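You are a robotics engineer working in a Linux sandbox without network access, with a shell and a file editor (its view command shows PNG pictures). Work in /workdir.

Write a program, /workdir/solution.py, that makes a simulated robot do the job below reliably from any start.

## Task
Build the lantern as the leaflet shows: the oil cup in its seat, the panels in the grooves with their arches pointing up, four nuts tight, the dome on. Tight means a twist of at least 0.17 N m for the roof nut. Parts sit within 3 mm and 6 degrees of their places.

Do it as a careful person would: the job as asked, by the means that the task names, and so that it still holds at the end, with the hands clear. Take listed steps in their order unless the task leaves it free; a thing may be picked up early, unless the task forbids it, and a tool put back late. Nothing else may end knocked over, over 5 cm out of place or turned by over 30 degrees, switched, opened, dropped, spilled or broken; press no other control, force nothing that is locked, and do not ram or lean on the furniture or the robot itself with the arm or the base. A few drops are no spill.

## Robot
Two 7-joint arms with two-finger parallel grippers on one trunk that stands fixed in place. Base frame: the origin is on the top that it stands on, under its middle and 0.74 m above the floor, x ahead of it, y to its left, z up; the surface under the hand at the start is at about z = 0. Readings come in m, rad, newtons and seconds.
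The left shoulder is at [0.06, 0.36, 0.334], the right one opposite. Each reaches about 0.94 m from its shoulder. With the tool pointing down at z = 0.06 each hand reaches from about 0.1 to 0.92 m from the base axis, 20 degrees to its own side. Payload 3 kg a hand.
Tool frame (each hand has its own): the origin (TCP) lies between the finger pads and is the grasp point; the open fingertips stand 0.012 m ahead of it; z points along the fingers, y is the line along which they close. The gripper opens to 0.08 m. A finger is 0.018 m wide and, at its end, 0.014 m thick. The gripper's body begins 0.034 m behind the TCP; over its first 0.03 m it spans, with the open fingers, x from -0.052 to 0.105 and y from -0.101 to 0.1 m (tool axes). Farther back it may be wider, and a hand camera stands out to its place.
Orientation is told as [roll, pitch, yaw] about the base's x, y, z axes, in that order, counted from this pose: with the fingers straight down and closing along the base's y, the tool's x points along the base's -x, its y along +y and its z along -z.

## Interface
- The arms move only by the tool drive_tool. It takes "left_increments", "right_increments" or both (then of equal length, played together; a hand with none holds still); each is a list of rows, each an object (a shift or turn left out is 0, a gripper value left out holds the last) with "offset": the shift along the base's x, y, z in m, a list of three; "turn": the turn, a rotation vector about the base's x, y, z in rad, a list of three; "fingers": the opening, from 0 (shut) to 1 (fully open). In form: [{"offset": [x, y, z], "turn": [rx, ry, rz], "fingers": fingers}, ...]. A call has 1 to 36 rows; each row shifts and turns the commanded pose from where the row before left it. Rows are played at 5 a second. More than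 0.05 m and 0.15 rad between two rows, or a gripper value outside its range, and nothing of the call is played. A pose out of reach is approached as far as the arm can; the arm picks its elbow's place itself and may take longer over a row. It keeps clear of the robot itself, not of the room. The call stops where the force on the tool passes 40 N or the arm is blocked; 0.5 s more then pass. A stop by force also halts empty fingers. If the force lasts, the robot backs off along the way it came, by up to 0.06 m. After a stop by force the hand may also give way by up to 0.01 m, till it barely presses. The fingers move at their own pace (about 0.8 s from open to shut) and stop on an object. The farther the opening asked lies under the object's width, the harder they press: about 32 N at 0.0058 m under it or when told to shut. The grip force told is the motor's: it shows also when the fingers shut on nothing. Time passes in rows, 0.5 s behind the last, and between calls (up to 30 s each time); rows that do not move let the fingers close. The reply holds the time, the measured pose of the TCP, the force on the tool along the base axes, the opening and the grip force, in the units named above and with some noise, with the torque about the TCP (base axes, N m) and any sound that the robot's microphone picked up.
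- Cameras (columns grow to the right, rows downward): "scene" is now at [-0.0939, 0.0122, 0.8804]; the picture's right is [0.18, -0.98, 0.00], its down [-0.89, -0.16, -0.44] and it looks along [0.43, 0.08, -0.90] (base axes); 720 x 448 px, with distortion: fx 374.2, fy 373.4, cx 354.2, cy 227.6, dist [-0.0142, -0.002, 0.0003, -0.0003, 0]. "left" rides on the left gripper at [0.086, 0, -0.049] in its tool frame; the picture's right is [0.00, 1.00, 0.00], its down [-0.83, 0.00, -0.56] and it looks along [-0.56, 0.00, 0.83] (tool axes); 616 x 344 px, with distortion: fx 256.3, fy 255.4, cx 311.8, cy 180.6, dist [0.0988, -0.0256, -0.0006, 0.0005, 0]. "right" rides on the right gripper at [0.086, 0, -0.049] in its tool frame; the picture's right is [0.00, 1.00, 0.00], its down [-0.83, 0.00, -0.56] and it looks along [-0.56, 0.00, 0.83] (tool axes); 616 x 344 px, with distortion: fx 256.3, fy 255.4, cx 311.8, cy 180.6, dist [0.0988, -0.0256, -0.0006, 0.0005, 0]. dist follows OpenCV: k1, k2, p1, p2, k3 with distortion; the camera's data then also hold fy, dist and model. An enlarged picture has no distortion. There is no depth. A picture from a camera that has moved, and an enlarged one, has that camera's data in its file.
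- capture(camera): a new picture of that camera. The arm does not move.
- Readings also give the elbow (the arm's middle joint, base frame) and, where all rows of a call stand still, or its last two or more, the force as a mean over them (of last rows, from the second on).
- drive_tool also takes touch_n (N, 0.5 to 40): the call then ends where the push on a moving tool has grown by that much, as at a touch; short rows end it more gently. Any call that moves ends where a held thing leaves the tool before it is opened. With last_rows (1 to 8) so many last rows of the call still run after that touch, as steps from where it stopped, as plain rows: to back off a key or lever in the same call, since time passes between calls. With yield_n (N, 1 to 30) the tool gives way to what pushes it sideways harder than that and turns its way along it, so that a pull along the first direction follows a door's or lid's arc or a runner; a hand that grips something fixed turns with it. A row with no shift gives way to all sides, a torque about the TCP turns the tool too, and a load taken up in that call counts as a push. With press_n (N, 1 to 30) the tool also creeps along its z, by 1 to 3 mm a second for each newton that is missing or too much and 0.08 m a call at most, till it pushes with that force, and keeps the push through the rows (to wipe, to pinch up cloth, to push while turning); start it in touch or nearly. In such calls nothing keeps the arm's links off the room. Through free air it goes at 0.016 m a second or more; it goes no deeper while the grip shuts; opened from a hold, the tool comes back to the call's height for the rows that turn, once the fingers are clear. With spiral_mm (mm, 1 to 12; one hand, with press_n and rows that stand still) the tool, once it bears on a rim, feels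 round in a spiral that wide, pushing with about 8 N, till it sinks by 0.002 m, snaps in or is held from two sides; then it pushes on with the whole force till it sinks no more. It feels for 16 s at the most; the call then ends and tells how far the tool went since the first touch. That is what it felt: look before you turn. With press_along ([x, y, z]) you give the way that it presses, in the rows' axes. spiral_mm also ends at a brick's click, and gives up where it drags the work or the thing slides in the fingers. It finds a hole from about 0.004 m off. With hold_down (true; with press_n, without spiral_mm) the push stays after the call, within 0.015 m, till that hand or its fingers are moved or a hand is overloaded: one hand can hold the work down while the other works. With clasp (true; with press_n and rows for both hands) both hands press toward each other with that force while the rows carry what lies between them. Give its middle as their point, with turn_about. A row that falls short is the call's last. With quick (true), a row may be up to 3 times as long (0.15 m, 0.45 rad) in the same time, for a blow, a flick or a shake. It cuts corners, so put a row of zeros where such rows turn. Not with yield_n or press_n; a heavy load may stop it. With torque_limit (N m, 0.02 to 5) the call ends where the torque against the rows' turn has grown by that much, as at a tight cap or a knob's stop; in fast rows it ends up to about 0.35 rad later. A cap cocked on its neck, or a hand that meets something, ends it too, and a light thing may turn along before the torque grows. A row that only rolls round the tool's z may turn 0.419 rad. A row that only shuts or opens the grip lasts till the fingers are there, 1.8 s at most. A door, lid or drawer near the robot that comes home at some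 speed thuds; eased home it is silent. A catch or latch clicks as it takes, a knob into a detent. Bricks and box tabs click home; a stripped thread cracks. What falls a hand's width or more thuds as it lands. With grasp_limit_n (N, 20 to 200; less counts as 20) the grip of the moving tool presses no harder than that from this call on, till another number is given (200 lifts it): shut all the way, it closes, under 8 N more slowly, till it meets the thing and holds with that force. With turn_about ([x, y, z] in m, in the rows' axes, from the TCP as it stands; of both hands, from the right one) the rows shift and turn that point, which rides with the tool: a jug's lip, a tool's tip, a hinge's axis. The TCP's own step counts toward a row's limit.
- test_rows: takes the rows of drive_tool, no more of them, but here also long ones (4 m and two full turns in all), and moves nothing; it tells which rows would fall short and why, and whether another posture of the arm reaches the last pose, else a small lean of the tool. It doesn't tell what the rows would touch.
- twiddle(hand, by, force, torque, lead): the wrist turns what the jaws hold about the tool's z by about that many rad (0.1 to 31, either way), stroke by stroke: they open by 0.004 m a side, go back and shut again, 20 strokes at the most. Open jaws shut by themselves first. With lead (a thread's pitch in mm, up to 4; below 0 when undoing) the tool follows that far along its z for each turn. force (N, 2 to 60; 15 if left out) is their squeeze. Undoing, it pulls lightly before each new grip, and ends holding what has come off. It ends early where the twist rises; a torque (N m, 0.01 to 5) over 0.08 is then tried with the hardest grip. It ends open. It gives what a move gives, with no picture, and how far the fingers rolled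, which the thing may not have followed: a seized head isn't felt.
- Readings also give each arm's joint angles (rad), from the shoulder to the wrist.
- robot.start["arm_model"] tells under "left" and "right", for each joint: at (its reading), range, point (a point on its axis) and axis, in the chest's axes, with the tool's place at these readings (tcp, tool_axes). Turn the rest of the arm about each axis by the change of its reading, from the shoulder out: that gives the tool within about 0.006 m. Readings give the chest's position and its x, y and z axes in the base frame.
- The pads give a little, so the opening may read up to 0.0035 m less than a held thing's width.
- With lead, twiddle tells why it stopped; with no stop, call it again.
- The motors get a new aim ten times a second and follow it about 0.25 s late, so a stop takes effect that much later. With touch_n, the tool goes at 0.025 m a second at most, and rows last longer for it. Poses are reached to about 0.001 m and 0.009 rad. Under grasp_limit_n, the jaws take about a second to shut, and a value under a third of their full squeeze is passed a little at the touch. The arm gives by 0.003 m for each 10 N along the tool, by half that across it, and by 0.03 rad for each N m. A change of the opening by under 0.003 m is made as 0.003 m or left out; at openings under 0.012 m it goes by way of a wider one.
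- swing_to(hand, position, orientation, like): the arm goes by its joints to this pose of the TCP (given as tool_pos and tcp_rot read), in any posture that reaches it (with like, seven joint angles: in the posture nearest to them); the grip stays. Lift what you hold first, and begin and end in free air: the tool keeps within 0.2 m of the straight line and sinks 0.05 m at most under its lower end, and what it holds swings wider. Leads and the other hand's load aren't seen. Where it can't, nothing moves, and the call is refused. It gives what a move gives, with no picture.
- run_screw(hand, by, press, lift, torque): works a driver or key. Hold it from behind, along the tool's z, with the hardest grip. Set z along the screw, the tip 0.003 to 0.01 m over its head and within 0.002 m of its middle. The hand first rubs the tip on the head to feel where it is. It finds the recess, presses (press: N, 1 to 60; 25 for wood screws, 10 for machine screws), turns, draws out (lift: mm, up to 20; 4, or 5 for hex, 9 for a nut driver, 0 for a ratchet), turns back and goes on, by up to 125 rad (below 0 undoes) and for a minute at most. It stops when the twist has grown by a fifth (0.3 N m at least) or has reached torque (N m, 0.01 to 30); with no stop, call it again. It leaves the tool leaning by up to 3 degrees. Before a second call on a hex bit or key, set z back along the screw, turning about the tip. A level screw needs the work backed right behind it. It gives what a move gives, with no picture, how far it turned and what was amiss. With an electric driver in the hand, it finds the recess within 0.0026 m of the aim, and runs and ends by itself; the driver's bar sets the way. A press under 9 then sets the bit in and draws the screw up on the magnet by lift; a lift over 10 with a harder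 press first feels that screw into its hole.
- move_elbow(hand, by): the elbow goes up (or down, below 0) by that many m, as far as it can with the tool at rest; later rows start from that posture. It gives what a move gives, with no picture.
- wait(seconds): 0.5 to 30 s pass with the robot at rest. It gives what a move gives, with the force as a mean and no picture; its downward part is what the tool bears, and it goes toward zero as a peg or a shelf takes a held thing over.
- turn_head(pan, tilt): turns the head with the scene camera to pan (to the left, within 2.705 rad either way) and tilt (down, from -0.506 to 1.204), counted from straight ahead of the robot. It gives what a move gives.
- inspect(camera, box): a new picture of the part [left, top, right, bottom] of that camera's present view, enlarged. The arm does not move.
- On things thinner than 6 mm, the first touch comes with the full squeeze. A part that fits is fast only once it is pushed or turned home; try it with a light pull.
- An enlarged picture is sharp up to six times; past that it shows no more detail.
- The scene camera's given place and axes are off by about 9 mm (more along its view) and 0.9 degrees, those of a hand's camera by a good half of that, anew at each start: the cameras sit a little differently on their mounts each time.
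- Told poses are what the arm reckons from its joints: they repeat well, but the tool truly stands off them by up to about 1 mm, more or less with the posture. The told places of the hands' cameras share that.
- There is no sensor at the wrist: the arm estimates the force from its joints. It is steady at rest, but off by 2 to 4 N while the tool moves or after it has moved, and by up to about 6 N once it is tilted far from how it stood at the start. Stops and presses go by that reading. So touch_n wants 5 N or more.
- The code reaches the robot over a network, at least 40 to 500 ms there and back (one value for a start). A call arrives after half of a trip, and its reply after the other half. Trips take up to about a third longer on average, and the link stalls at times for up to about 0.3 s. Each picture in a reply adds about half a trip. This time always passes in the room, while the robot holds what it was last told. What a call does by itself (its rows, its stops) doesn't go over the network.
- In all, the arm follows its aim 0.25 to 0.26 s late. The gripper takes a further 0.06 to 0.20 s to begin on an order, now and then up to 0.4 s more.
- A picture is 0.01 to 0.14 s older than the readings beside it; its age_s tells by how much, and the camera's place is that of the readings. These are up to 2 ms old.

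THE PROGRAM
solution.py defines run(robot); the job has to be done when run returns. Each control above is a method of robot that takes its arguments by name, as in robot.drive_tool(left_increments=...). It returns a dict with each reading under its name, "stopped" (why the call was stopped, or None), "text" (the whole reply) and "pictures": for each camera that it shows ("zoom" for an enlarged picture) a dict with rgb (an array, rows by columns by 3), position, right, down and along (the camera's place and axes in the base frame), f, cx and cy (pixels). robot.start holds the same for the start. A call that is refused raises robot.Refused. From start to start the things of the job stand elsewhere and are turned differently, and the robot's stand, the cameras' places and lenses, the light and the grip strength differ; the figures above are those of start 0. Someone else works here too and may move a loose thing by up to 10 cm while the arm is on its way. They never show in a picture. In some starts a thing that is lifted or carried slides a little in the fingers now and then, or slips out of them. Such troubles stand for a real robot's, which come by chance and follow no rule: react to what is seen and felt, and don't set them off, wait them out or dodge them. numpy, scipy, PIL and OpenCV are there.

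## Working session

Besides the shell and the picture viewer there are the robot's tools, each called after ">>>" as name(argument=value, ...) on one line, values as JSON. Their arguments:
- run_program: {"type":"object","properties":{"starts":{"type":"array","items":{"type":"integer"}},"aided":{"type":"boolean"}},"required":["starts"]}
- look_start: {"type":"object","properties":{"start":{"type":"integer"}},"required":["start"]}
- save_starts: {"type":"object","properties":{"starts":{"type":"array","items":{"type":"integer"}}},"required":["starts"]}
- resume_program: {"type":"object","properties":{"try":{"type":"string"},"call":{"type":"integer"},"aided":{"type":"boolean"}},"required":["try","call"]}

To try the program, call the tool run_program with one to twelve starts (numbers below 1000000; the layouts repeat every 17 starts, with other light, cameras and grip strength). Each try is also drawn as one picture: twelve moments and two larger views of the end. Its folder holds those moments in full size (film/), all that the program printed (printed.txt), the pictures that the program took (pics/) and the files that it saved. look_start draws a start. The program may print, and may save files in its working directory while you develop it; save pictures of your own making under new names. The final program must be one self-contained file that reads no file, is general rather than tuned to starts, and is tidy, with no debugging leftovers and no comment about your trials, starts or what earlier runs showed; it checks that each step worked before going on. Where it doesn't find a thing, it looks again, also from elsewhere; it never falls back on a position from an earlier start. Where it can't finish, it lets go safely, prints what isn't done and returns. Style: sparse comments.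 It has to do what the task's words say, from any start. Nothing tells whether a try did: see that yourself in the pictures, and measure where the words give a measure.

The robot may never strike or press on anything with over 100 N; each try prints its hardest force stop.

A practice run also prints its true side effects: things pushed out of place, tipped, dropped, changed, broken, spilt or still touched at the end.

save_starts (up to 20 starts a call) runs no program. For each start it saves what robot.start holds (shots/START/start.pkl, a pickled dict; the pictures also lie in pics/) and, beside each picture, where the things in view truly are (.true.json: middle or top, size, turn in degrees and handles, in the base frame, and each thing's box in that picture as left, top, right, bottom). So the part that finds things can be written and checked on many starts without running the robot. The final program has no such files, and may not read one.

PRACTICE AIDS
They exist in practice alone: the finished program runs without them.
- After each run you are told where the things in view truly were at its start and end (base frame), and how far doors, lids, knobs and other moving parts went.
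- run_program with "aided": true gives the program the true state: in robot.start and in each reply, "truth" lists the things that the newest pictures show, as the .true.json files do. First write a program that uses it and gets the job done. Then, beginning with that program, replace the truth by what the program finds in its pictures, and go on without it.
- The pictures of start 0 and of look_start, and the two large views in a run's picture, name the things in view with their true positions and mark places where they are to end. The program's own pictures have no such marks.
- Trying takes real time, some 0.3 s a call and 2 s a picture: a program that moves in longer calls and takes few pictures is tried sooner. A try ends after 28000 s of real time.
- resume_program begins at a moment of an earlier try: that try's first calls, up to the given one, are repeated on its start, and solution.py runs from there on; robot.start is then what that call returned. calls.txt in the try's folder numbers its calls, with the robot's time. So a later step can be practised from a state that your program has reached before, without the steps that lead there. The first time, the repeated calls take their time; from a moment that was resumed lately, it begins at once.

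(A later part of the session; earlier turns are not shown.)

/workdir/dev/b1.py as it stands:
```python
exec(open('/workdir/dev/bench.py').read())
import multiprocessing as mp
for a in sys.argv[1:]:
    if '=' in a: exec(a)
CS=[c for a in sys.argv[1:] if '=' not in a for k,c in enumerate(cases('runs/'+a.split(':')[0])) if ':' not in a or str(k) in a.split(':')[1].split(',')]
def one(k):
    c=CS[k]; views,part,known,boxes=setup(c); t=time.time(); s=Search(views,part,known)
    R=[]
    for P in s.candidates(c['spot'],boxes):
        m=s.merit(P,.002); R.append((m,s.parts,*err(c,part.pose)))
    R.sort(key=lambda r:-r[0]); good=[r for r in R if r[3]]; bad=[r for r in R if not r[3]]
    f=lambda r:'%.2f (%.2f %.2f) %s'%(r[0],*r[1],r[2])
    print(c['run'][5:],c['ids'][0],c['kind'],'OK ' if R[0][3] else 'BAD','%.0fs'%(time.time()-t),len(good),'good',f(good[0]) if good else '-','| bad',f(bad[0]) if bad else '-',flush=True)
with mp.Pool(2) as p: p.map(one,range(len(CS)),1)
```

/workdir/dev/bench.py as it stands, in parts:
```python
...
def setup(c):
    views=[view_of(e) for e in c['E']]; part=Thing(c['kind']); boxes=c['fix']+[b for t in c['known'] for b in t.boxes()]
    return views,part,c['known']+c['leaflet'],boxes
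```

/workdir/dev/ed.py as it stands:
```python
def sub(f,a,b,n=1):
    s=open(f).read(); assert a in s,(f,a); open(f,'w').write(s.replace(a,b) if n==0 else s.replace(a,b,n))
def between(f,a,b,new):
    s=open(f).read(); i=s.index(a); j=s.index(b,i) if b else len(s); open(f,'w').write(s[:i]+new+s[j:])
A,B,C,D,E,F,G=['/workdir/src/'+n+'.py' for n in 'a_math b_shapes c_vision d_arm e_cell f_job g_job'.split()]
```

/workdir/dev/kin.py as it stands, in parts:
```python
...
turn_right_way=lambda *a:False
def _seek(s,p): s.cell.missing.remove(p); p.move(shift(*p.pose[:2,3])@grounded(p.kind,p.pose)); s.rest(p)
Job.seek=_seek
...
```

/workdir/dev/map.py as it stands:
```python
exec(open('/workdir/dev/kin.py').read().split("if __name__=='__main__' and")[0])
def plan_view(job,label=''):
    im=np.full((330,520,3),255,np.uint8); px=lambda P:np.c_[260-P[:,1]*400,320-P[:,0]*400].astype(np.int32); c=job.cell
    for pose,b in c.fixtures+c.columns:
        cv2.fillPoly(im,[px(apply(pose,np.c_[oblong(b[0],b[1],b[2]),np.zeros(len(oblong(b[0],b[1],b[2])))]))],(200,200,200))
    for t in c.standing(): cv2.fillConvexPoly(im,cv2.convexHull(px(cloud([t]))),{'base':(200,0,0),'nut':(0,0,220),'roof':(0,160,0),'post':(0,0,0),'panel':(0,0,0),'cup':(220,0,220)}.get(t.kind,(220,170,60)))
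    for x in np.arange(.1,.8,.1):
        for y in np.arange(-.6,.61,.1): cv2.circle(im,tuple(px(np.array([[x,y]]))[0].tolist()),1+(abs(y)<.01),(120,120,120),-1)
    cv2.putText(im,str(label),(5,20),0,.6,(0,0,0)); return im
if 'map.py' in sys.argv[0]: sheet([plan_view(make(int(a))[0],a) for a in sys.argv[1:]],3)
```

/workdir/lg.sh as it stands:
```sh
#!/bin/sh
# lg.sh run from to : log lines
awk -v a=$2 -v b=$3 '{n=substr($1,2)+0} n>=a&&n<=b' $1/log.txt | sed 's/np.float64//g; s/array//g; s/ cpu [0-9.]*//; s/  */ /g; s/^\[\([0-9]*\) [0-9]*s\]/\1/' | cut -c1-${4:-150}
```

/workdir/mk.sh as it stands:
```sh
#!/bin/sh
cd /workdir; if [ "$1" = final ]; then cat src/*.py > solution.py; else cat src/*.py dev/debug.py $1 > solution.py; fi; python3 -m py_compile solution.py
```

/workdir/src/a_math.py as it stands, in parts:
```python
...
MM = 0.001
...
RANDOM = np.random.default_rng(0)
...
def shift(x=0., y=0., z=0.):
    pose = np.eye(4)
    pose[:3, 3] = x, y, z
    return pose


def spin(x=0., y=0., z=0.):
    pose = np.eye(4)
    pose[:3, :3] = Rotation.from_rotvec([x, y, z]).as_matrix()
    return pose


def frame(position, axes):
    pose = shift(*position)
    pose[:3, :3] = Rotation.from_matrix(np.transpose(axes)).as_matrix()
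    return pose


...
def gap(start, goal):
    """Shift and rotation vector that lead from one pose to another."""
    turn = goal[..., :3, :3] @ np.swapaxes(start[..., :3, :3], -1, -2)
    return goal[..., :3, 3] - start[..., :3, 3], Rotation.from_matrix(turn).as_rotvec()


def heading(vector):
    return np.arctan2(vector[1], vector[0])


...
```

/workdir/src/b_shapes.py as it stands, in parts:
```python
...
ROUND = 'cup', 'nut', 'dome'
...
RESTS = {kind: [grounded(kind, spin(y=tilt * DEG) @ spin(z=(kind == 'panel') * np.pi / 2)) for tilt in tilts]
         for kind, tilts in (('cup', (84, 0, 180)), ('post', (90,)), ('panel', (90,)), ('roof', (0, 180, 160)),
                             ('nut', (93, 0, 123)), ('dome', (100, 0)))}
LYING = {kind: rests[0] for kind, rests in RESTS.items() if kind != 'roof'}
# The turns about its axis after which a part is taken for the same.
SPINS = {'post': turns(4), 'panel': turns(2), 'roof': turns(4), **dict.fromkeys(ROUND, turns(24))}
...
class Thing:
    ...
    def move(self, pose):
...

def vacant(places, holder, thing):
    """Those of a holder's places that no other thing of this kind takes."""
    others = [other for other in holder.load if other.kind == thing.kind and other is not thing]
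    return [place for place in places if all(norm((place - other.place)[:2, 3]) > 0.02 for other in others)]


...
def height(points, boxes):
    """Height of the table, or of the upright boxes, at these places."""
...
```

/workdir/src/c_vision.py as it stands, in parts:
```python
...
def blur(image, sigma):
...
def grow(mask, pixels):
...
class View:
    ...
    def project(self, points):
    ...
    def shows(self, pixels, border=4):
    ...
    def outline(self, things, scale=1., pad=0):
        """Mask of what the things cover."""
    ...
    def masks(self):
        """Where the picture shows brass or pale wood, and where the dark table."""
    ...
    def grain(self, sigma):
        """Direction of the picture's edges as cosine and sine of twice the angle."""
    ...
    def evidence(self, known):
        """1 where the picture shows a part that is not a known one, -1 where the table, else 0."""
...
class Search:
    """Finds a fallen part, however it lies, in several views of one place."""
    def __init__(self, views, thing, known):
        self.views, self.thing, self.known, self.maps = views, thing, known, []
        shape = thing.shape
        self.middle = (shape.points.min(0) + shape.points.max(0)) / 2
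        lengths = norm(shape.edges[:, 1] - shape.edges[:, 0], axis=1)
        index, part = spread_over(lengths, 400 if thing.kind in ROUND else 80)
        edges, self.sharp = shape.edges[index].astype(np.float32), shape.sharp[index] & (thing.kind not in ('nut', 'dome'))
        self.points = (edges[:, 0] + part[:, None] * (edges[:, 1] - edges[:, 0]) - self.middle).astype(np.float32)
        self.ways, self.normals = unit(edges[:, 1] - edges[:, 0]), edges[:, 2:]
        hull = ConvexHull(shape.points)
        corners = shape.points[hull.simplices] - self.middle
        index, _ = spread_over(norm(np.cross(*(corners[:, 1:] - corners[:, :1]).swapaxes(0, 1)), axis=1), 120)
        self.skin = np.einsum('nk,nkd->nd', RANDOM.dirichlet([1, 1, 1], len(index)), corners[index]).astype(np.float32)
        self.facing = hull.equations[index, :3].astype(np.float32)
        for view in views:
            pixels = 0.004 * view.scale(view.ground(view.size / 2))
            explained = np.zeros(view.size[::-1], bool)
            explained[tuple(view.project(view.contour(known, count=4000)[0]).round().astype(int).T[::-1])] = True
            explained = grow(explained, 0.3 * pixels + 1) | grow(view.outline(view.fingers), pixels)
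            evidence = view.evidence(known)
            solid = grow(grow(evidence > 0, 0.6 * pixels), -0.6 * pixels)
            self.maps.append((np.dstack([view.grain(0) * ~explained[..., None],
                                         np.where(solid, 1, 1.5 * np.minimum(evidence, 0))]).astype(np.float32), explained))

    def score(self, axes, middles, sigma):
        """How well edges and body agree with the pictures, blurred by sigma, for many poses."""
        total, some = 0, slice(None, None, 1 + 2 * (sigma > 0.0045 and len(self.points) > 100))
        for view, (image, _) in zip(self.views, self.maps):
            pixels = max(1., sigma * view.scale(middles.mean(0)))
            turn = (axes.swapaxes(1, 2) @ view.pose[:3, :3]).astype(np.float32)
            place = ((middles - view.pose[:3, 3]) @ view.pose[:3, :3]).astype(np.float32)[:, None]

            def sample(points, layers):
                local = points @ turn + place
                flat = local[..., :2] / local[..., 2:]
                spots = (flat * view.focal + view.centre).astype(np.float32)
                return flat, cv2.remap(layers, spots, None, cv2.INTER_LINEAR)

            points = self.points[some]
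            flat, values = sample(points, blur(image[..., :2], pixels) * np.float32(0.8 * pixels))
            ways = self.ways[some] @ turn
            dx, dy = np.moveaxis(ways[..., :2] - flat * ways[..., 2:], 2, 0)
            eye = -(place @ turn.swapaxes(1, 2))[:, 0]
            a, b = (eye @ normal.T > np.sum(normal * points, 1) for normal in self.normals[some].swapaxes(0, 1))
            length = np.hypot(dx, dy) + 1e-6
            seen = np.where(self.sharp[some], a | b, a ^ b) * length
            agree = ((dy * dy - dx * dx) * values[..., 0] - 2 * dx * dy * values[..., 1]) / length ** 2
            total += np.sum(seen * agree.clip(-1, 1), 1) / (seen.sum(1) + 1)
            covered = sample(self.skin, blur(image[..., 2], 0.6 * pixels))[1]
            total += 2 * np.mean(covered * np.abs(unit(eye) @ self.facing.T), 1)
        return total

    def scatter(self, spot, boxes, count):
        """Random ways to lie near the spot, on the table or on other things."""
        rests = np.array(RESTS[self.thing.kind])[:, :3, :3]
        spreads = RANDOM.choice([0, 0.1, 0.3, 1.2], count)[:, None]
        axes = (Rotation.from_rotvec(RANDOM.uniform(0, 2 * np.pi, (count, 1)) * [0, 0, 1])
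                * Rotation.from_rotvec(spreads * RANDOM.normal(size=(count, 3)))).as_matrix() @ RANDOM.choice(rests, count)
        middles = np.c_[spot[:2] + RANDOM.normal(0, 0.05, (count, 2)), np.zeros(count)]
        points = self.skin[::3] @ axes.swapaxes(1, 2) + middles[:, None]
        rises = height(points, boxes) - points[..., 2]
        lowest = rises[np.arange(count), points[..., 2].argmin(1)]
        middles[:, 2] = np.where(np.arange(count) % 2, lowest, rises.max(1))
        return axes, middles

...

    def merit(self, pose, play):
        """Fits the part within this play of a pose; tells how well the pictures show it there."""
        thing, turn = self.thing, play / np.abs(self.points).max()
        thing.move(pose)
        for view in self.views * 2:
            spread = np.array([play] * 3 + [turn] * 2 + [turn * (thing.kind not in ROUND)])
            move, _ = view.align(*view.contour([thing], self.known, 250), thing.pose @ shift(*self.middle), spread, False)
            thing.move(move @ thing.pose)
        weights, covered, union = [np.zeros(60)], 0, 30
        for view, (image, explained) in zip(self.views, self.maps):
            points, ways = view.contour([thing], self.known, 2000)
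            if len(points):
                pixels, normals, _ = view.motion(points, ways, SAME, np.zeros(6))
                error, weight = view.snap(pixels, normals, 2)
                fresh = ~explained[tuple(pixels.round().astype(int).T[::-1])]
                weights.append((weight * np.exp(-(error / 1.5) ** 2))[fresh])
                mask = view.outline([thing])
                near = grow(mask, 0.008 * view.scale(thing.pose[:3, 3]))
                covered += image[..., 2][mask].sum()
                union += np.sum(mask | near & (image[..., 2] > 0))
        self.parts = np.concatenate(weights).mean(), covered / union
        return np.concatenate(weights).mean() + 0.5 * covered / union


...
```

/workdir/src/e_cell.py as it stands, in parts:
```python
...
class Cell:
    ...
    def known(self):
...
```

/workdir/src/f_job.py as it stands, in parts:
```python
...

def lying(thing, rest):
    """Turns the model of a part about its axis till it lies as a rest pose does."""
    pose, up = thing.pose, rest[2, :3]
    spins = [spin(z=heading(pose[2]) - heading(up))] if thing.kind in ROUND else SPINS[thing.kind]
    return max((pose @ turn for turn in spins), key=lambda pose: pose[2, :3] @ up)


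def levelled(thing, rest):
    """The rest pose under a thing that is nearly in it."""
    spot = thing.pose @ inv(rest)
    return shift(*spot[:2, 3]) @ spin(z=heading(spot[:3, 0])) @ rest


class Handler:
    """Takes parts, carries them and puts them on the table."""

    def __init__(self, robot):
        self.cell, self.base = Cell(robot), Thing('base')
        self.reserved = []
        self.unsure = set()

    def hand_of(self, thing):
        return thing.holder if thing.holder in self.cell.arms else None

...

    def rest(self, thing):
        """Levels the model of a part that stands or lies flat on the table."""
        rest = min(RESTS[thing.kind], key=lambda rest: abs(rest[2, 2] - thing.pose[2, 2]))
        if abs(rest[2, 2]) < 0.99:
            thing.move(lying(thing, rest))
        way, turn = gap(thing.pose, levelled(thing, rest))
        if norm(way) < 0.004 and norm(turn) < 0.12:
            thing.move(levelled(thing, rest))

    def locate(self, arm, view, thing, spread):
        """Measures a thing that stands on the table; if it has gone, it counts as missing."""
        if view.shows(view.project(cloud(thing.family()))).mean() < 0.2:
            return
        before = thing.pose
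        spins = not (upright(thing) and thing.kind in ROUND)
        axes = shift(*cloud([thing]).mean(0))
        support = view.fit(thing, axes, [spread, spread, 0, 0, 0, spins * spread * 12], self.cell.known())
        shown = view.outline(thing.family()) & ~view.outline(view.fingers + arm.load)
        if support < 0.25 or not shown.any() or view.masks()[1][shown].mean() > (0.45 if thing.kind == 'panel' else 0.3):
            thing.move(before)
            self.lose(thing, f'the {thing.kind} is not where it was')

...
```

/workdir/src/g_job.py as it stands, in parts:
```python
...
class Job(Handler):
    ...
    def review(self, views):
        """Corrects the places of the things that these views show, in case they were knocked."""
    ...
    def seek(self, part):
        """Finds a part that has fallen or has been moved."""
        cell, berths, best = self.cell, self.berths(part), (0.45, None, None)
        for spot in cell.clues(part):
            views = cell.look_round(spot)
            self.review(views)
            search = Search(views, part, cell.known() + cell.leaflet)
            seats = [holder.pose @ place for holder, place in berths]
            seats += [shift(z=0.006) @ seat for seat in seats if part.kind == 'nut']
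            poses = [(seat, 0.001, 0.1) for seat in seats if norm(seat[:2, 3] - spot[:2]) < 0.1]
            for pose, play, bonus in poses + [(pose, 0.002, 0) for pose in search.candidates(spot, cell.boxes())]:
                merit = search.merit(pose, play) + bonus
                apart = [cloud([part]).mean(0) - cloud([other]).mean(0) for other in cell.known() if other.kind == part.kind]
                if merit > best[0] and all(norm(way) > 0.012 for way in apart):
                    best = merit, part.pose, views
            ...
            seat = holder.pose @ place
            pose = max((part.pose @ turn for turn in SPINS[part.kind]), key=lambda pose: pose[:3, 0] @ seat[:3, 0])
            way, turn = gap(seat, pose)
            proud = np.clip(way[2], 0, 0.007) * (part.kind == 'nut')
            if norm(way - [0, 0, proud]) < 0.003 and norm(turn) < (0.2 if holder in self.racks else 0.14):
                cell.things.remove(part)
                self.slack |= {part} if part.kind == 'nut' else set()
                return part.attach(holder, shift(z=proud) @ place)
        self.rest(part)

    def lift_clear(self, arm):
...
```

```bash
cd /workdir && cat > /tmp/e5.py <<'EOF'
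exec(open('/workdir/dev/ed.py').read())
between(C,"    def scatter(","    def merit(",'''    def likely_spots(self, spot, count, doubt):
        """Places near the spot where the views show something new, or, with the weight doubt, can't tell."""
        spots = np.r_[spot[:2], 0] + RANDOM.normal(0, 0.06, (60000, 3))
        spots[:, 2], weights = abs(spots[:, 2]), 1e-9
        for view, (image, _) in zip(self.views, self.maps):
            pixels = view.project(spots)
            columns, rows = np.clip(pixels, 0, view.size - 1).astype(int).T
            weights *= np.interp(image[rows, columns, 2], [-1, 0, 1], [0.003, doubt, 1]) * (0.02 + view.shows(pixels))
        return RANDOM.choice(spots, count, p=weights / weights.sum()) + RANDOM.normal(0, 0.004, (count, 3))

    def scatter(self, middles, boxes):
        """Random ways to lie at these places, on the table or on other things."""
        count, rests = len(middles), np.array(RESTS[self.thing.kind])[:, :3, :3]
        spreads = RANDOM.choice([0, 0.1, 0.3, 1.2], count)[:, None]
        axes = (Rotation.from_rotvec(RANDOM.uniform(0, 2 * np.pi, (count, 1)) * [0, 0, 1])
                * Rotation.from_rotvec(spreads * RANDOM.normal(size=(count, 3)))).as_matrix() @ RANDOM.choice(rests, count)
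        points = self.skin[::3] @ axes.swapaxes(1, 2) + middles[:, None]
        rises = height(points, boxes) - points[..., 2]
        lowest = rises[np.arange(count), points[..., 2].argmin(1)]
        return axes, middles + np.outer(np.where(np.arange(count) % 2, lowest, rises.max(1)), [0, 0, 1])

    def candidates(self, spot, boxes):
        """A few distinct poses that fit the pictures."""
        found, levers = [], np.sqrt(np.sum(self.points ** 2, 1)[:, None] - self.points ** 2).max(0)
        for doubt in (0.01, 0.1, 1):
            axes, middles = self.scatter(self.likely_spots(spot, 12000, doubt), boxes)
            for sigma in MM * np.array([6, 5, 4, 3, 2.5, 2, 1.5, 1.2, 1, 0.8]):
                sunk = np.maximum(-(self.points @ axes[:, 2].T + middles[:, 2]).min(0) - 0.002, 0)
                order = np.argsort(100 * sunk - self.score(axes, middles, sigma))
                niches = np.c_[middles / 0.012, 1.5 * axes[:, :, 2]].round()[order]
                best = order[np.sort(np.unique(niches, axis=0, return_index=True)[1])[:int(1.5e4 * sigma)]]
                leaders = [frame(middles[k], axes[k].T) @ shift(*-self.middle) for k in best[:4]]
                best = np.tile(np.r_[best, order[:15]], (30, 1))
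                steps = sigma * RANDOM.normal(size=(*best.shape, 6)) * RANDOM.uniform(0.2, 1.5, (*best.shape, 1))
                steps[0] = 0
                best, steps = best.ravel(), steps.reshape(-1, 6)
                axes = axes[best] @ Rotation.from_rotvec(steps[:, 3:] / levers).as_matrix()
                middles = middles[best] + steps[:, :3]
            found += leaders
        return found

''')
sub(C,"""                flat = local[..., :2] / local[..., 2:]
                spots = (flat * view.focal + view.centre).astype(np.float32)
                return flat, cv2.remap(layers, spots, None, cv2.INTER_LINEAR)
""","""                flat = local[..., :2] / np.maximum(local[..., 2:], 0.01)
                spots = (flat * view.focal + view.centre).astype(np.float32)
                return flat, cv2.remap(layers, spots, None, cv2.INTER_LINEAR, borderValue=outside)
""")
sub(C,"def sample(points, layers):","def sample(points, layers, outside=0):")
sub(C,"covered = sample(self.skin, blur(image[..., 2], 0.6 * pixels))[1]","covered = sample(self.skin, blur(image[..., 2], 0.6 * pixels), -0.5)[1]")
sub(C,"""            evidence = view.evidence(known)
            solid = grow(grow(evidence > 0, 0.6 * pixels), -0.6 * pixels)
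            self.maps.append((np.dstack([view.grain(0) * ~explained[..., None],
                                         np.where(solid, 1, 1.5 * np.minimum(evidence, 0))]).astype(np.float32), explained))
""","""            evidence, (brass, _) = view.evidence(known), view.masks()
            body = np.minimum(1.5 * evidence, -0.5 * ~(brass | view.outline(known + view.fingers)))
            body[grow(grow(evidence > 0, 0.6 * pixels), -0.6 * pixels)] = 1
            self.maps.append((np.dstack([view.grain(0) * ~explained[..., None], body]).astype(np.float32), explained))
""")
sub(C,"""        self.parts = np.concatenate(weights).mean(), covered / union
        return np.concatenate(weights).mean() + 0.5 * covered / union
""","""        self.parts = np.concatenate(weights).mean(), covered / union
        return np.concatenate(weights).mean() + 0.5 * covered / union + 0.1 * (resting(thing) is not None)
""")
sub(B,"""         for kind, tilts in (('cup', (84, 0, 180)), ('post', (90,)), ('panel', (90,)), ('roof', (0, 180, 160)),
                             ('nut', (93, 0, 123)), ('dome', (100, 0)))}
""","""         for kind, tilts in (('cup', (84, 0, 180)), ('post', (90, 0)), ('panel', (90,)), ('roof', (0, 180, 160)),
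                             ('nut', (93, 0, 123)), ('dome', (100, 0)))}
""")
between(F,"def lying(thing, rest):","class Handler","")
sub(B,"def vacant(places",'''def lying(thing, rest):
    """The pose of a part, turned about its axis till it lies as a rest pose does."""
    pose, up = thing.pose, rest[2, :3]
    spins = [spin(z=heading(pose[2]) - heading(up))] if thing.kind in ROUND else SPINS[thing.kind]
    return max((pose @ turn for turn in spins), key=lambda pose: pose[2, :3] @ up)


def levelled(pose, rest):
    """The rest pose on the table under a pose that is nearly in it."""
    spot = pose @ inv(rest)
    return shift(*spot[:2, 3]) @ spin(z=heading(spot[:3, 0])) @ rest


def resting(thing):
    """The rest pose on the table that a part is nearly in, if any."""
    for rest in RESTS[thing.kind]:
        pose = lying(thing, rest) if abs(rest[2, 2]) < 0.99 else thing.pose
        way, turn = gap(pose, levelled(pose, rest))
        if norm(way) < 0.004 and norm(turn) < 0.12:
            return levelled(pose, rest)


def vacant(places''')
between(F,"    def rest(self, thing):","    def locate(","")
sub(F,"levelled(thing, rest))","levelled(thing.pose, rest))")
sub(G,"        self.rest(part)\n","        if resting(part) is not None:\n            part.move(resting(part))\n")
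sub(G,"search = Search(views, part, cell.known() + cell.leaflet)","search = Search(views, part, cell.known())")
sub(G,"""            self.review(views)
""","""            if not views:
                continue
            self.review(views)
""")
sub('/workdir/dev/kin.py',"; s.rest(p)","; p.move(p.pose if resting(p) is None else resting(p))")
sub('/workdir/dev/bench.py',"return views,part,c['known']+c['leaflet'],boxes","return views,part,c['known'],boxes")
sub('/workdir/dev/b1.py',"def one(k):","CS=[c for c in CS if not(c['run'].endswith('033_start2') and c['ids'][0]>1000)]\nNEAR=lambda c:c['truth'] is not None and norm((c['truth']['centre']-c['spot'])[:2])<.11\nCS=[c for c in CS if NEAR(c)!=('FAR' in globals())]\ndef one(k):")
EOF
python3 /tmp/e5.py && ./mk.sh && time python3 dev/b1.py 032_start1 032_start3 032_start5 033_start9 033_start14 033_start2 2>&1 | cut -c1-170 | sort
```

```text
032_start1 160 nut OK  9s 4 good 0.96 (0.45 0.81) err [-0.9 -0.8  1.4] tilt 94/93 z 12 | bad 0.79 (0.39 0.79) err [-0.7 -0.2  2.1] tilt 83/93 z 12
032_start1 193 nut OK  10s 6 good 0.95 (0.44 0.82) err [0.1 0.2 1.6] tilt 90/90 z 12 | bad 0.76 (0.37 0.78) err [-0.8  1.5  0.9] tilt 101/90 z 12
032_start1 217 nut OK  11s 6 good 0.98 (0.46 0.83) err [-0.3  0.2  1.3] tilt 90/90 z 12 | bad 0.84 (0.38 0.73) err [-1.6  0.6  0.6] tilt 99/90 z 12
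032_start1 241 nut OK  10s 6 good 0.92 (0.43 0.79) err [-0.2 -0.1  1.4] tilt 90/90 z 12 | bad 0.75 (0.41 0.69) err [-2.2  1.6 -0.6] tilt 101/90 z 12
032_start1 266 nut OK  10s 8 good 0.98 (0.45 0.85) err [0.1 0.7 1.4] tilt 92/90 z 12 | bad 0.74 (0.37 0.73) err [-2.2  1.1 -0.4] tilt 105/90 z 12
032_start1 292 nut OK  9s 7 good 0.98 (0.45 0.86) err [0.  0.5 1.7] tilt 92/90 z 12 | bad 0.76 (0.38 0.76) err [-1.4  1.9  3.4] tilt 72/90 z 12
032_start1 316 nut OK  9s 6 good 0.94 (0.45 0.80) err [-0.2  0.   1.4] tilt 90/90 z 12 | bad 0.74 (0.35 0.79) err [-0.9  1.1  0.7] tilt 102/90 z 12
032_start1 340 nut OK  10s 6 good 0.96 (0.45 0.82) err [-0.2  0.1  1.3] tilt 90/90 z 12 | bad 0.72 (0.36 0.73) err [-1.4  2.   0.3] tilt 106/90 z 12
032_start1 66 roof OK  8s 12 good 1.00 (0.54 0.72) err [-1.7 -0.8 -1.2] tilt 0/0 z 9 | bad -
032_start1 96 roof OK  7s 12 good 1.01 (0.54 0.73) err [-1.6 -1.3 -1.3] tilt 0/0 z 9 | bad -
032_start3 124 nut OK  10s 9 good 1.03 (0.52 0.82) err [-2.4 -0.8 -0.9] tilt 124/123 z 11 | bad 0.79 (0.40 0.77) err [-2.7 -1.  -0.3] tilt 112/123 z 11
032_start3 576 nut OK  10s 10 good 1.04 (0.53 0.83) err [-2.1 -0.6 -0.9] tilt 124/123 z 11 | bad 0.81 (0.42 0.78) err [-1.8 -0.   0.4] tilt 111/123 z 11
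032_start3 599 nut OK  11s 8 good 1.08 (0.56 0.84) err [-2.1 -0.6 -0.8] tilt 124/123 z 11 | bad 0.83 (0.45 0.75) err [-1.9 -0.   1. ] tilt 109/123 z 11
032_start3 736 nut BAD 10s 0 good - | bad 0.35 (0.29 0.11) err [  19.9 -104.1  -33.8] tilt 49/123 z 120
032_start3 757 nut BAD 10s 0 good - | bad 0.39 (0.29 0.20) err [-38.2 -79.1 -10. ] tilt 106/123 z 120
032_start3 793 nut BAD 9s 0 good - | bad 0.48 (0.34 0.07) err [ -44.8  -75.7 -104.9] tilt 6/123 z 120
032_start3 800 nut BAD 9s 0 good - | bad 0.40 (0.27 0.07) err [ -38.7  -79.4 -110. ] tilt 89/123 z 120
032_start3 830 nut BAD 9s 0 good - | bad 0.52 (0.32 0.40) err [ -35.8  -51.5 -102.9] tilt 101/0 z 126
032_start5 380 panel BAD 7s 0 good - | bad 0.70 (0.59 0.22) err [-7.6  2.1  2. ] tilt 170/0 z 59
033_start14 324 post OK  6s 9 good 1.15 (0.63 0.84) err [-0.2  0.1 -0.6] tilt 0/0 z 58 | bad 0.96 (0.56 0.80) err [-0.2  0.3 -1.8] tilt 180/0 z 58
033_start14 331 post OK  6s 6 good 0.99 (0.49 0.81) err [-0.3  0.  -0.3] tilt 0/0 z 58 | bad 0.96 (0.56 0.78) err [-0.3  0.  -1.7] tilt 180/0 z 58
033_start14 337 post OK  11s 6 good 1.17 (0.63 0.88) err [-0.4  0.2 -0.6] tilt 0/0 z 58 | bad 1.02 (0.60 0.85) err [-0.5  0.2 -1.8] tilt 180/0 z 58
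033_start14 344 post OK  7s 9 good 1.07 (0.54 0.85) err [-0.3  0.4 -0.7] tilt 0/0 z 58 | bad 0.90 (0.49 0.80) err [-0.3  0.5 -2. ] tilt 180/0 z 58
033_start14 379 post BAD 7s 7 good 0.80 (0.29 0.83) err [-0.7  0.1 -0.4] tilt 1/0 z 58 | bad 0.90 (0.52 0.77) err [-0.1  0.3 -2. ] tilt 180/0 z 58
033_start14 387 post OK  7s 6 good 1.00 (0.49 0.81) err [-0.3  0.1 -0.6] tilt 0/0 z 58 | bad 0.91 (0.53 0.77) err [-0.3  0.1 -2. ] tilt 180/0 z 58
033_start14 395 post OK  7s 9 good 1.14 (0.62 0.85) err [-0.2  0.2 -0.7] tilt 0/0 z 58 | bad 0.95 (0.54 0.81) err [-0.1  0.2 -1.9] tilt 180/0 z 58
033_start14 402 post BAD 6s 8 good 0.81 (0.28 0.84) err [-1.   0.1 -0.3] tilt 0/0 z 58 | bad 0.89 (0.49 0.79) err [-0.3  0.3 -2. ] tilt 180/0 z 58
033_start2 126 nut OK  9s 3 good 1.07 (0.54 0.86) err [0.2 0.4 0.4] tilt 93/93 z 12 | bad 0.92 (0.45 0.73) err [3.4 3.1 4.9] tilt 6/93 z 12
033_start2 531 roof BAD 7s 0 good - | bad 0.40 (0.37 0.05) err [ 18.7  40.1 -62.2] tilt 109/0 z 114
033_start2 537 roof BAD 7s 0 good - | bad 0.43 (0.41 0.04) err [ 32.4   0.2 -58.5] tilt 54/0 z 114
033_start2 550 roof OK  7s 9 good 0.70 (0.64 0.12) err [-0.1 -0.7 -0.1] tilt 0/0 z 114 | bad 0.69 (0.63 0.12) err [ -0.2  -0.9 -14.6] tilt 180/0 z 114
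033_start2 725 nut OK  14s 4 good 1.01 (0.47 0.87) err [-0.2 -0.4 -0.5] tilt 123/123 z 11 | bad 0.97 (0.55 0.85) err [-9.1  1.8  5.1] tilt 54/123 z 11
033_start2 732 nut OK  14s 4 good 1.01 (0.47 0.87) err [-0.3 -0.3 -1. ] tilt 124/123 z 11 | bad 0.95 (0.54 0.83) err [-9.   1.9  4.4] tilt 54/123 z 11
033_start2 739 nut OK  14s 4 good 1.03 (0.50 0.85) err [-0.3 -0.2 -0.9] tilt 124/123 z 11 | bad 0.95 (0.54 0.83) err [-9.2  2.1  5. ] tilt 54/123 z 11
033_start2 782 nut OK  15s 4 good 1.02 (0.48 0.86) err [-0.2 -0.5 -1. ] tilt 124/123 z 11 | bad 0.87 (0.44 0.86) err [-8.5  0.1  5.8] tilt 44/123 z 11
033_start2 789 nut OK  14s 4 good 1.00 (0.47 0.87) err [-0.3 -0.5 -1. ] tilt 124/123 z 11 | bad 0.95 (0.54 0.84) err [-9.1  1.6  4.6] tilt 54/123 z 11
033_start2 796 nut OK  14s 6 good 1.02 (0.49 0.86) err [-0.2 -0.5 -1. ] tilt 123/123 z 11 | bad 0.86 (0.45 0.82) err [ 0.2 -2.1  0.2] tilt 111/123 z 11
033_start2 80 nut OK  10s 8 good 1.13 (0.60 0.85) err [ 0.4 -0.6 -1. ] tilt 91/90 z 12 | bad 0.78 (0.40 0.77) err [-0.4  1.  -4.3] tilt 137/90 z 12
033_start2 836 nut OK  15s 8 good 1.03 (0.49 0.88) err [-0.1 -0.5 -1.1] tilt 122/123 z 11 | bad 0.00 (0.00 0.00) err [ 115.1   10.6 3023.7] tilt 5/123 z 11
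033_start2 843 nut OK  14s 7 good 1.02 (0.49 0.87) err [ 0.  -0.6 -0.8] tilt 122/123 z 11 | bad 0.86 (0.45 0.82) err [-0.1 -2.1  0.4] tilt 112/123 z 11
033_start2 850 nut OK  15s 6 good 1.01 (0.48 0.86) err [-0.3 -0.4 -1.2] tilt 124/123 z 11 | bad 0.90 (0.49 0.82) err [-9.3  2.1  5. ] tilt 53/123 z 11
033_start2 900 nut OK  15s 6 good 1.02 (0.48 0.88) err [-0.2 -0.9 -0.8] tilt 121/123 z 11 | bad 0.94 (0.52 0.83) err [-9.1  1.8  4.3] tilt 54/123 z 11
033_start2 953 nut OK  9s 11 good 1.11 (0.56 0.88) err [-0.4 -0.9 -0.1] tilt 123/123 z 11 | bad 0.84 (0.44 0.80) err [-0.1 -0.5 -0.1] tilt 114/123 z 11
033_start9 417 panel BAD 6s 6 good 1.05 (0.68 0.76) err [-0.6  0.3 -0.2] tilt 105/105 z 48 | bad 1.06 (0.68 0.76) err [-0.6  0.3 -0.2] tilt 74/105 z 48
033_start9 57 nut OK  9s 12 good 1.11 (0.58 0.86) err [-0.6  0.9  0.3] tilt 0/0 z 17 | bad -
real	3m44.253s
user	7m0.581s
sys	0m18.276s
```

```bash
cd /workdir && ./lg.sh runs/032_start3 720 815 | grep -v merit | head -40; cat show.py | head -30; python3 show.py runs/032_start3 3 736 738 740 793 795 797
```

```text
722 fit v722 base 0.33 mv [ 4. -5.1 0. ] [ 0. 0. -3.4] err [1.3 7. 0. ] 1.1 tilt 0.0/0
722 fit v722 nut 0.17 mv [-0. -0.1 -7.8] [0. 0. 0.] err [-24.2 18.7 -3.1] 0.0 tilt 0.0/123
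722 fit v722 nut 0.21 mv [ 1.1 -2.3 0. ] [0. 0. 0.] err [-23.1 16.4 4.7] 0.0 tilt 0.0/123
722 ## trouble: the nut is not seen in its place
722 recover nut
723 seek nut
740 candidates (([ 0.3 , -0.07, 0.01]), [736, 738, 740])
747 candidates (([ 0.31, -0.14, 0.01]), [743, 745, 747])
754 candidates (([ 0.3 , -0.16, 0.01]), [750, 752, 754])
762 candidates (([0.28, 0.04, 0.12]), [757, 759, 762])
797 candidates (([ 0.3 , -0.07, 0.01]), [793, 795, 797])
804 candidates (([ 0.32, -0.07, 0.01]), [800, 802, 804])
804 choose ('nut', inf)
804 make_room nut
804 stand_up nut 
804 choose ('nut', 2.08, 'left', ([ 1.49, 0.06, -0.57, 2.44, 0.81, 0.57, 1.44]), 'pinch 0 tilt 25')
804 approach nut 
806 fit v806 nut 0.41 mv [-0.8 0.8 0. ] [0. 0. 0.] err [-1.7 -1.2 -0.4] 0.0 tilt 0.6/0
808 fit v808 nut 0.45 mv [-0.3 -0.2 0. ] [0. 0. 0.] err [-2.1 -1.4 -0.4] 0.0 tilt 0.6/0
808 take nut 
814 STOP drive_tool stopped in row 2 (left hand): the held thing left the tool; the commanded pose is now the measured one
814 HEARD drive_tool thud
814 ## trouble: stopped in row 2 (left hand): the held thing left the tool; the commanded pose is now the measured one
814 recover nut
import sys,pickle,cv2,numpy as np
run=sys.argv[1]; ids=[int(a) for a in sys.argv[3:]]; cols=int(sys.argv[2]); f=open(run+'/views.pkl','rb'); ims={}; k=3/cols if cols<3 else 1
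C=[(255,0,0),(0,255,0),(0,255,255),(255,0,255)]; n={}
while 1:
    try: e=pickle.load(f)
    except Exception: break
    if e.get('id') in ids:
        im=cv2.imdecode(e['pic']['rgb'],1); im=cv2.resize((255*(im/255)**.85).astype(np.uint8),None,fx=k,fy=k,interpolation=cv2.INTER_CUBIC); cv2.putText(im,str(e['id']),(3,14),0,.5,(255,255,0)); ims[e['id']]=im; n[e['id']]=0
    if e.get('fit') in ims:
        for u in e['dots']: cv2.circle(ims[e['fit']],tuple(((u+.5)*k*16-8).astype(int)),11,C[n[e['fit']]%4],-1,cv2.LINE_AA,4)
        n[e['fit']]+=1
L=[ims[i] for i in ids if i in ims]; L+=[L[0]*0]*(-len(L)%cols)
cv2.imwrite('v/a.png',np.vstack([np.hstack(L[i:i+cols]) for i in range(0,len(L),cols)])[...,::-1])
```

View /workdir/v/a.png

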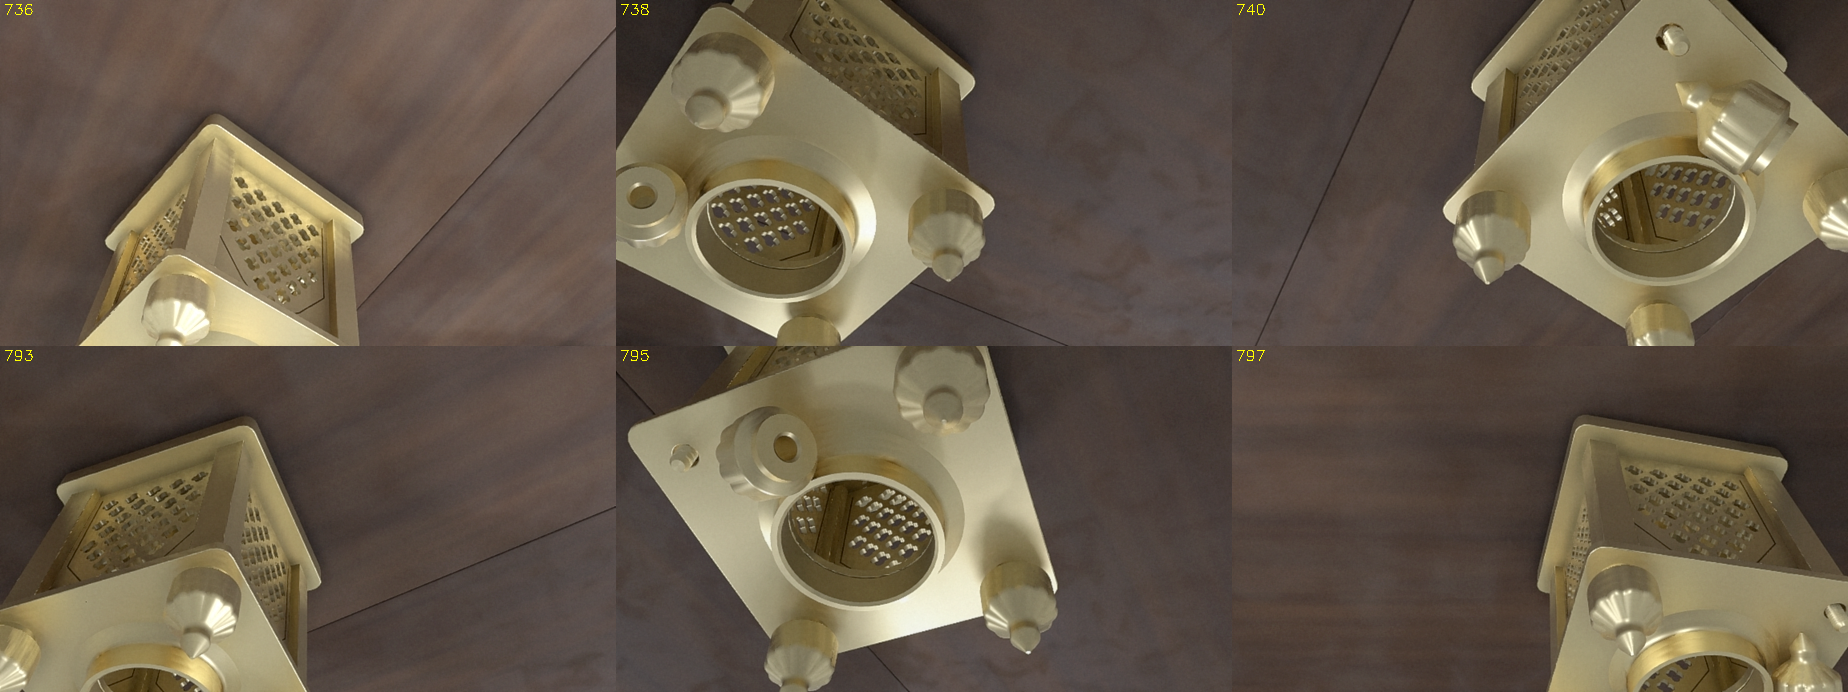

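```bash
cd /workdir && time python3 dev/kin.py 0:17 2>&1 | cut -c1-260
```

```text
0 FAIL 52s 418 !moved nut [0.26 0.01] | !moved dome [ 0.37 -0.31] | !rake nut [ 0.48 -0.21  0.01] | !rake nut [ 0.48 -0.2   0.01] | !moved dome [ 0.36 -0.06] | not finished: the nut could not be mounted
2 OK 43s 422 !moved dome [ 0.26 -0.36] | !dear nut 6.04 | !moved nut [ 0.26 -0.43]
1 OK 99s 429 !drag [-4. -6.] | !moved nut [0.1 0.1] | !dear post 4.41
3 OK 40s 414 !moved nut [ 0.48 -0.41]
4 OK 47s 454 !moved nut [ 0.22 -0.1 ] | !moved nut [ 0.31 -0.23] | !moved nut [0.45 0.03]
5 OK 40s 440 !moved nut [ 0.26 -0.17] | !moved nut [ 0.3  -0.22] | !moved nut [0.49 0.35]
6 FAIL 62s 341 !moved nut [0.21 0.08] | !moved nut [ 0.29 -0.03] | !moved dome [0.15 0.16] | !rake nut [0.15 0.27 0.01] | !clash dome rake hand -2 finger 11 arm 32 col 29 | !clash dome rake hand -4 finger 9 arm 32 col 29 | !clash dome rake hand -6 finger 7 arm
7 OK 42s 449 !moved nut [ 0.17 -0.22] | !moved nut [ 0.3  -0.32] | !moved nut [ 0.37 -0.12]
9 OK 36s 409 !moved nut [ 0.33 -0.3 ]
8 FAIL 47s 334 !moved nut [ 0.2  -0.23] | !moved nut [ 0.48 -0.13] | !dear cup 4.05 | !moved dome [ 0.28 -0.25] | !rake nut [ 0.39 -0.39  0.01] | !rake nut [ 0.39 -0.37  0.01] | !clash dome rake hand -1 finger 11 arm 29 col 141 | !clash dome rake hand -2 finge
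11 OK 43s 426 !moved nut [ 0.18 -0.06] | !moved nut [0.39 0.29] | !dear post 3.90
10 OK 46s 442 !moved nut [ 0.28 -0.38] | !moved dome [ 0.41 -0.16] | !moved nut [ 0.45 -0.22]
12 OK 41s 443 !dear nut 6.94 | !moved nut [ 0.44 -0.31] | !clash nut set_down hand -1 finger 1 arm 22 col 439 | !clash nut release hand -1 finger 1 arm 22 col 439 | !moved nut [ 0.4  -0.28]
13 OK 41s 416 !moved nut [0.26 0.2 ] | trouble: the nut cannot be brought to its place as it is held
15 FAIL 50s 403 !moved nut [ 0.4  -0.19] | !moved dome [ 0.42 -0.31] | !moved dome [ 0.36 -0.1 ] | not finished: the nut could not be mounted
16 OK 39s 444 !dear nut 5.71 | !moved nut [ 0.27 -0.36] | !moved nut [ 0.23 -0.04] | !moved nut [ 0.4  -0.23]
14 OK 111s 430 !drag [10.  9.] | !moved nut [ 0.34 -0.52] | !dear post 3.50
real	7m32.798s
user	14m37.078s
sys	0m2.070s
```

```bash
cd /workdir && python3 dev/map.py 0 6 8 15 >/dev/null 2>&1; (python3 dev/kin.py -v 0 > /tmp/k0.txt &  python3 dev/kin.py -v 15 > /tmp/k15.txt; wait); grep -v "left \[" /tmp/k0.txt | grep -v twiddle | cut -c1-120 | head -50; echo;  grep -v "left \[" /tmp/k15.txt | grep -v twiddle | cut -c1-120 | head -50
```

```text
    approach nut left 4.07 tilt 49 [ 0.16 -0.2   0.01]
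    approach nut left 3.87 tilt 31 [ 0.25 -0.07  0.01]
    approach nut left 3.11 tilt 15 [0.26 0.01 0.01]
    !moved nut [0.26 0.01]
    approach nut left 3.88 tilt 49 [0.25 0.01 0.01]
    approach cup right 0.53 tilt 0 [ 0.47 -0.13 -0.  ]
    approach post right 2.82 tilt 12 [0.25 0.4  0.01]
    approach post right 1.79 tilt 12 [0.25 0.35 0.01]
    approach post right 1.56 tilt 12 [0.25 0.3  0.01]
    approach post right 0.86 tilt 0 [0.25 0.24 0.01]
    approach panel right 1.89 tilt 12 [0.32 0.42 0.01]
    approach panel right 2.21 tilt 12 [0.36 0.42 0.01]
    approach panel left 2.08 tilt 12 [0.4  0.42 0.01]
    approach panel left 1.12 tilt 12 [0.44 0.42 0.01]
    approach roof left 0.52 tilt 0 [0.44 0.03 0.  ]
    approach nut left 0.79 tilt 0 [ 0.36 -0.12  0.  ]
    approach nut left 0.97 tilt 0 [ 0.28 -0.08  0.  ]
    approach nut right 1.13 tilt 0 [0.26 0.02 0.  ]
    approach dome left 0.48 tilt 0 [ 0.37 -0.31  0.  ]
    !moved dome [ 0.37 -0.31]
    !rake nut [ 0.48 -0.21  0.01]
    !rake nut [ 0.48 -0.2   0.01]
    approach dome left 0.09 tilt 0 [ 0.36 -0.06  0.  ]
    !moved dome [ 0.36 -0.06]
    approach dome left 0.06 tilt 0 [ 0.36 -0.06  0.  ]
    !moved dome [ 0.36 -0.06]
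    approach dome left 0.06 tilt 0 [ 0.36 -0.06  0.  ]
    !moved dome [ 0.36 -0.06]
    not finished: the nut could not be mounted
0 FAIL 49s 418 !moved nut [0.26 0.01] | !moved dome [ 0.37 -0.31] | !rake nut [ 0.48 -0.21  0.01] | !rake nut [ 0.48 -0.

    approach nut left 4.10 tilt 31 [0.42 0.15 0.01]
    approach nut left 4.09 tilt 31 [ 0.31 -0.17  0.01]
    approach nut left 2.75 tilt 0 [ 0.4  -0.19  0.01]
    !moved nut [ 0.4  -0.19]
    approach nut right 4.10 tilt 49 [0.53 0.15 0.01]
    approach cup right 1.01 tilt 12 [ 0.25 -0.09 -0.  ]
    approach post right 2.26 tilt 12 [0.27 0.39 0.01]
    approach post right 1.74 tilt 12 [0.26 0.34 0.01]
    approach post right 1.68 tilt 0 [0.25 0.29 0.01]
    approach post right 1.81 tilt 12 [0.24 0.24 0.01]
    approach panel left 1.52 tilt 12 [0.46 0.39 0.01]
    approach panel left 1.23 tilt 12 [0.5  0.38 0.01]
    approach panel left 1.30 tilt 12 [0.54 0.38 0.01]
    approach panel left 1.53 tilt 12 [0.58 0.37 0.01]
    approach roof right 0.68 tilt 0 [ 0.44 -0.06  0.  ]
    approach nut right 0.70 tilt 0 [0.52 0.06 0.  ]
    approach nut left 1.71 tilt 0 [ 0.32 -0.14  0.  ]
    approach dome left 0.51 tilt 0 [ 0.42 -0.31  0.  ]
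    !moved dome [ 0.42 -0.31]
    approach dome left 0.10 tilt 0 [ 0.36 -0.1   0.  ]
    !moved dome [ 0.36 -0.1 ]
    approach dome left 0.10 tilt 0 [ 0.36 -0.1   0.  ]
    !moved dome [ 0.36 -0.1 ]
    approach dome left 0.10 tilt 0 [ 0.36 -0.1   0.  ]
    !moved dome [ 0.36 -0.1 ]
    approach dome left 0.10 tilt 0 [ 0.36 -0.1   0.  ]
    !moved dome [ 0.36 -0.1 ]
    approach dome left 0.10 tilt 0 [ 0.36 -0.1   0.  ]
    !moved dome [ 0.36 -0.1 ]
    not finished: the nut could not be mounted
15 FAIL 50s 403 !moved nut [ 0.4  -0.19] | !moved dome [ 0.42 -0.31] | !moved dome [ 0.36 -0.1 ] | not finished: the nut
```

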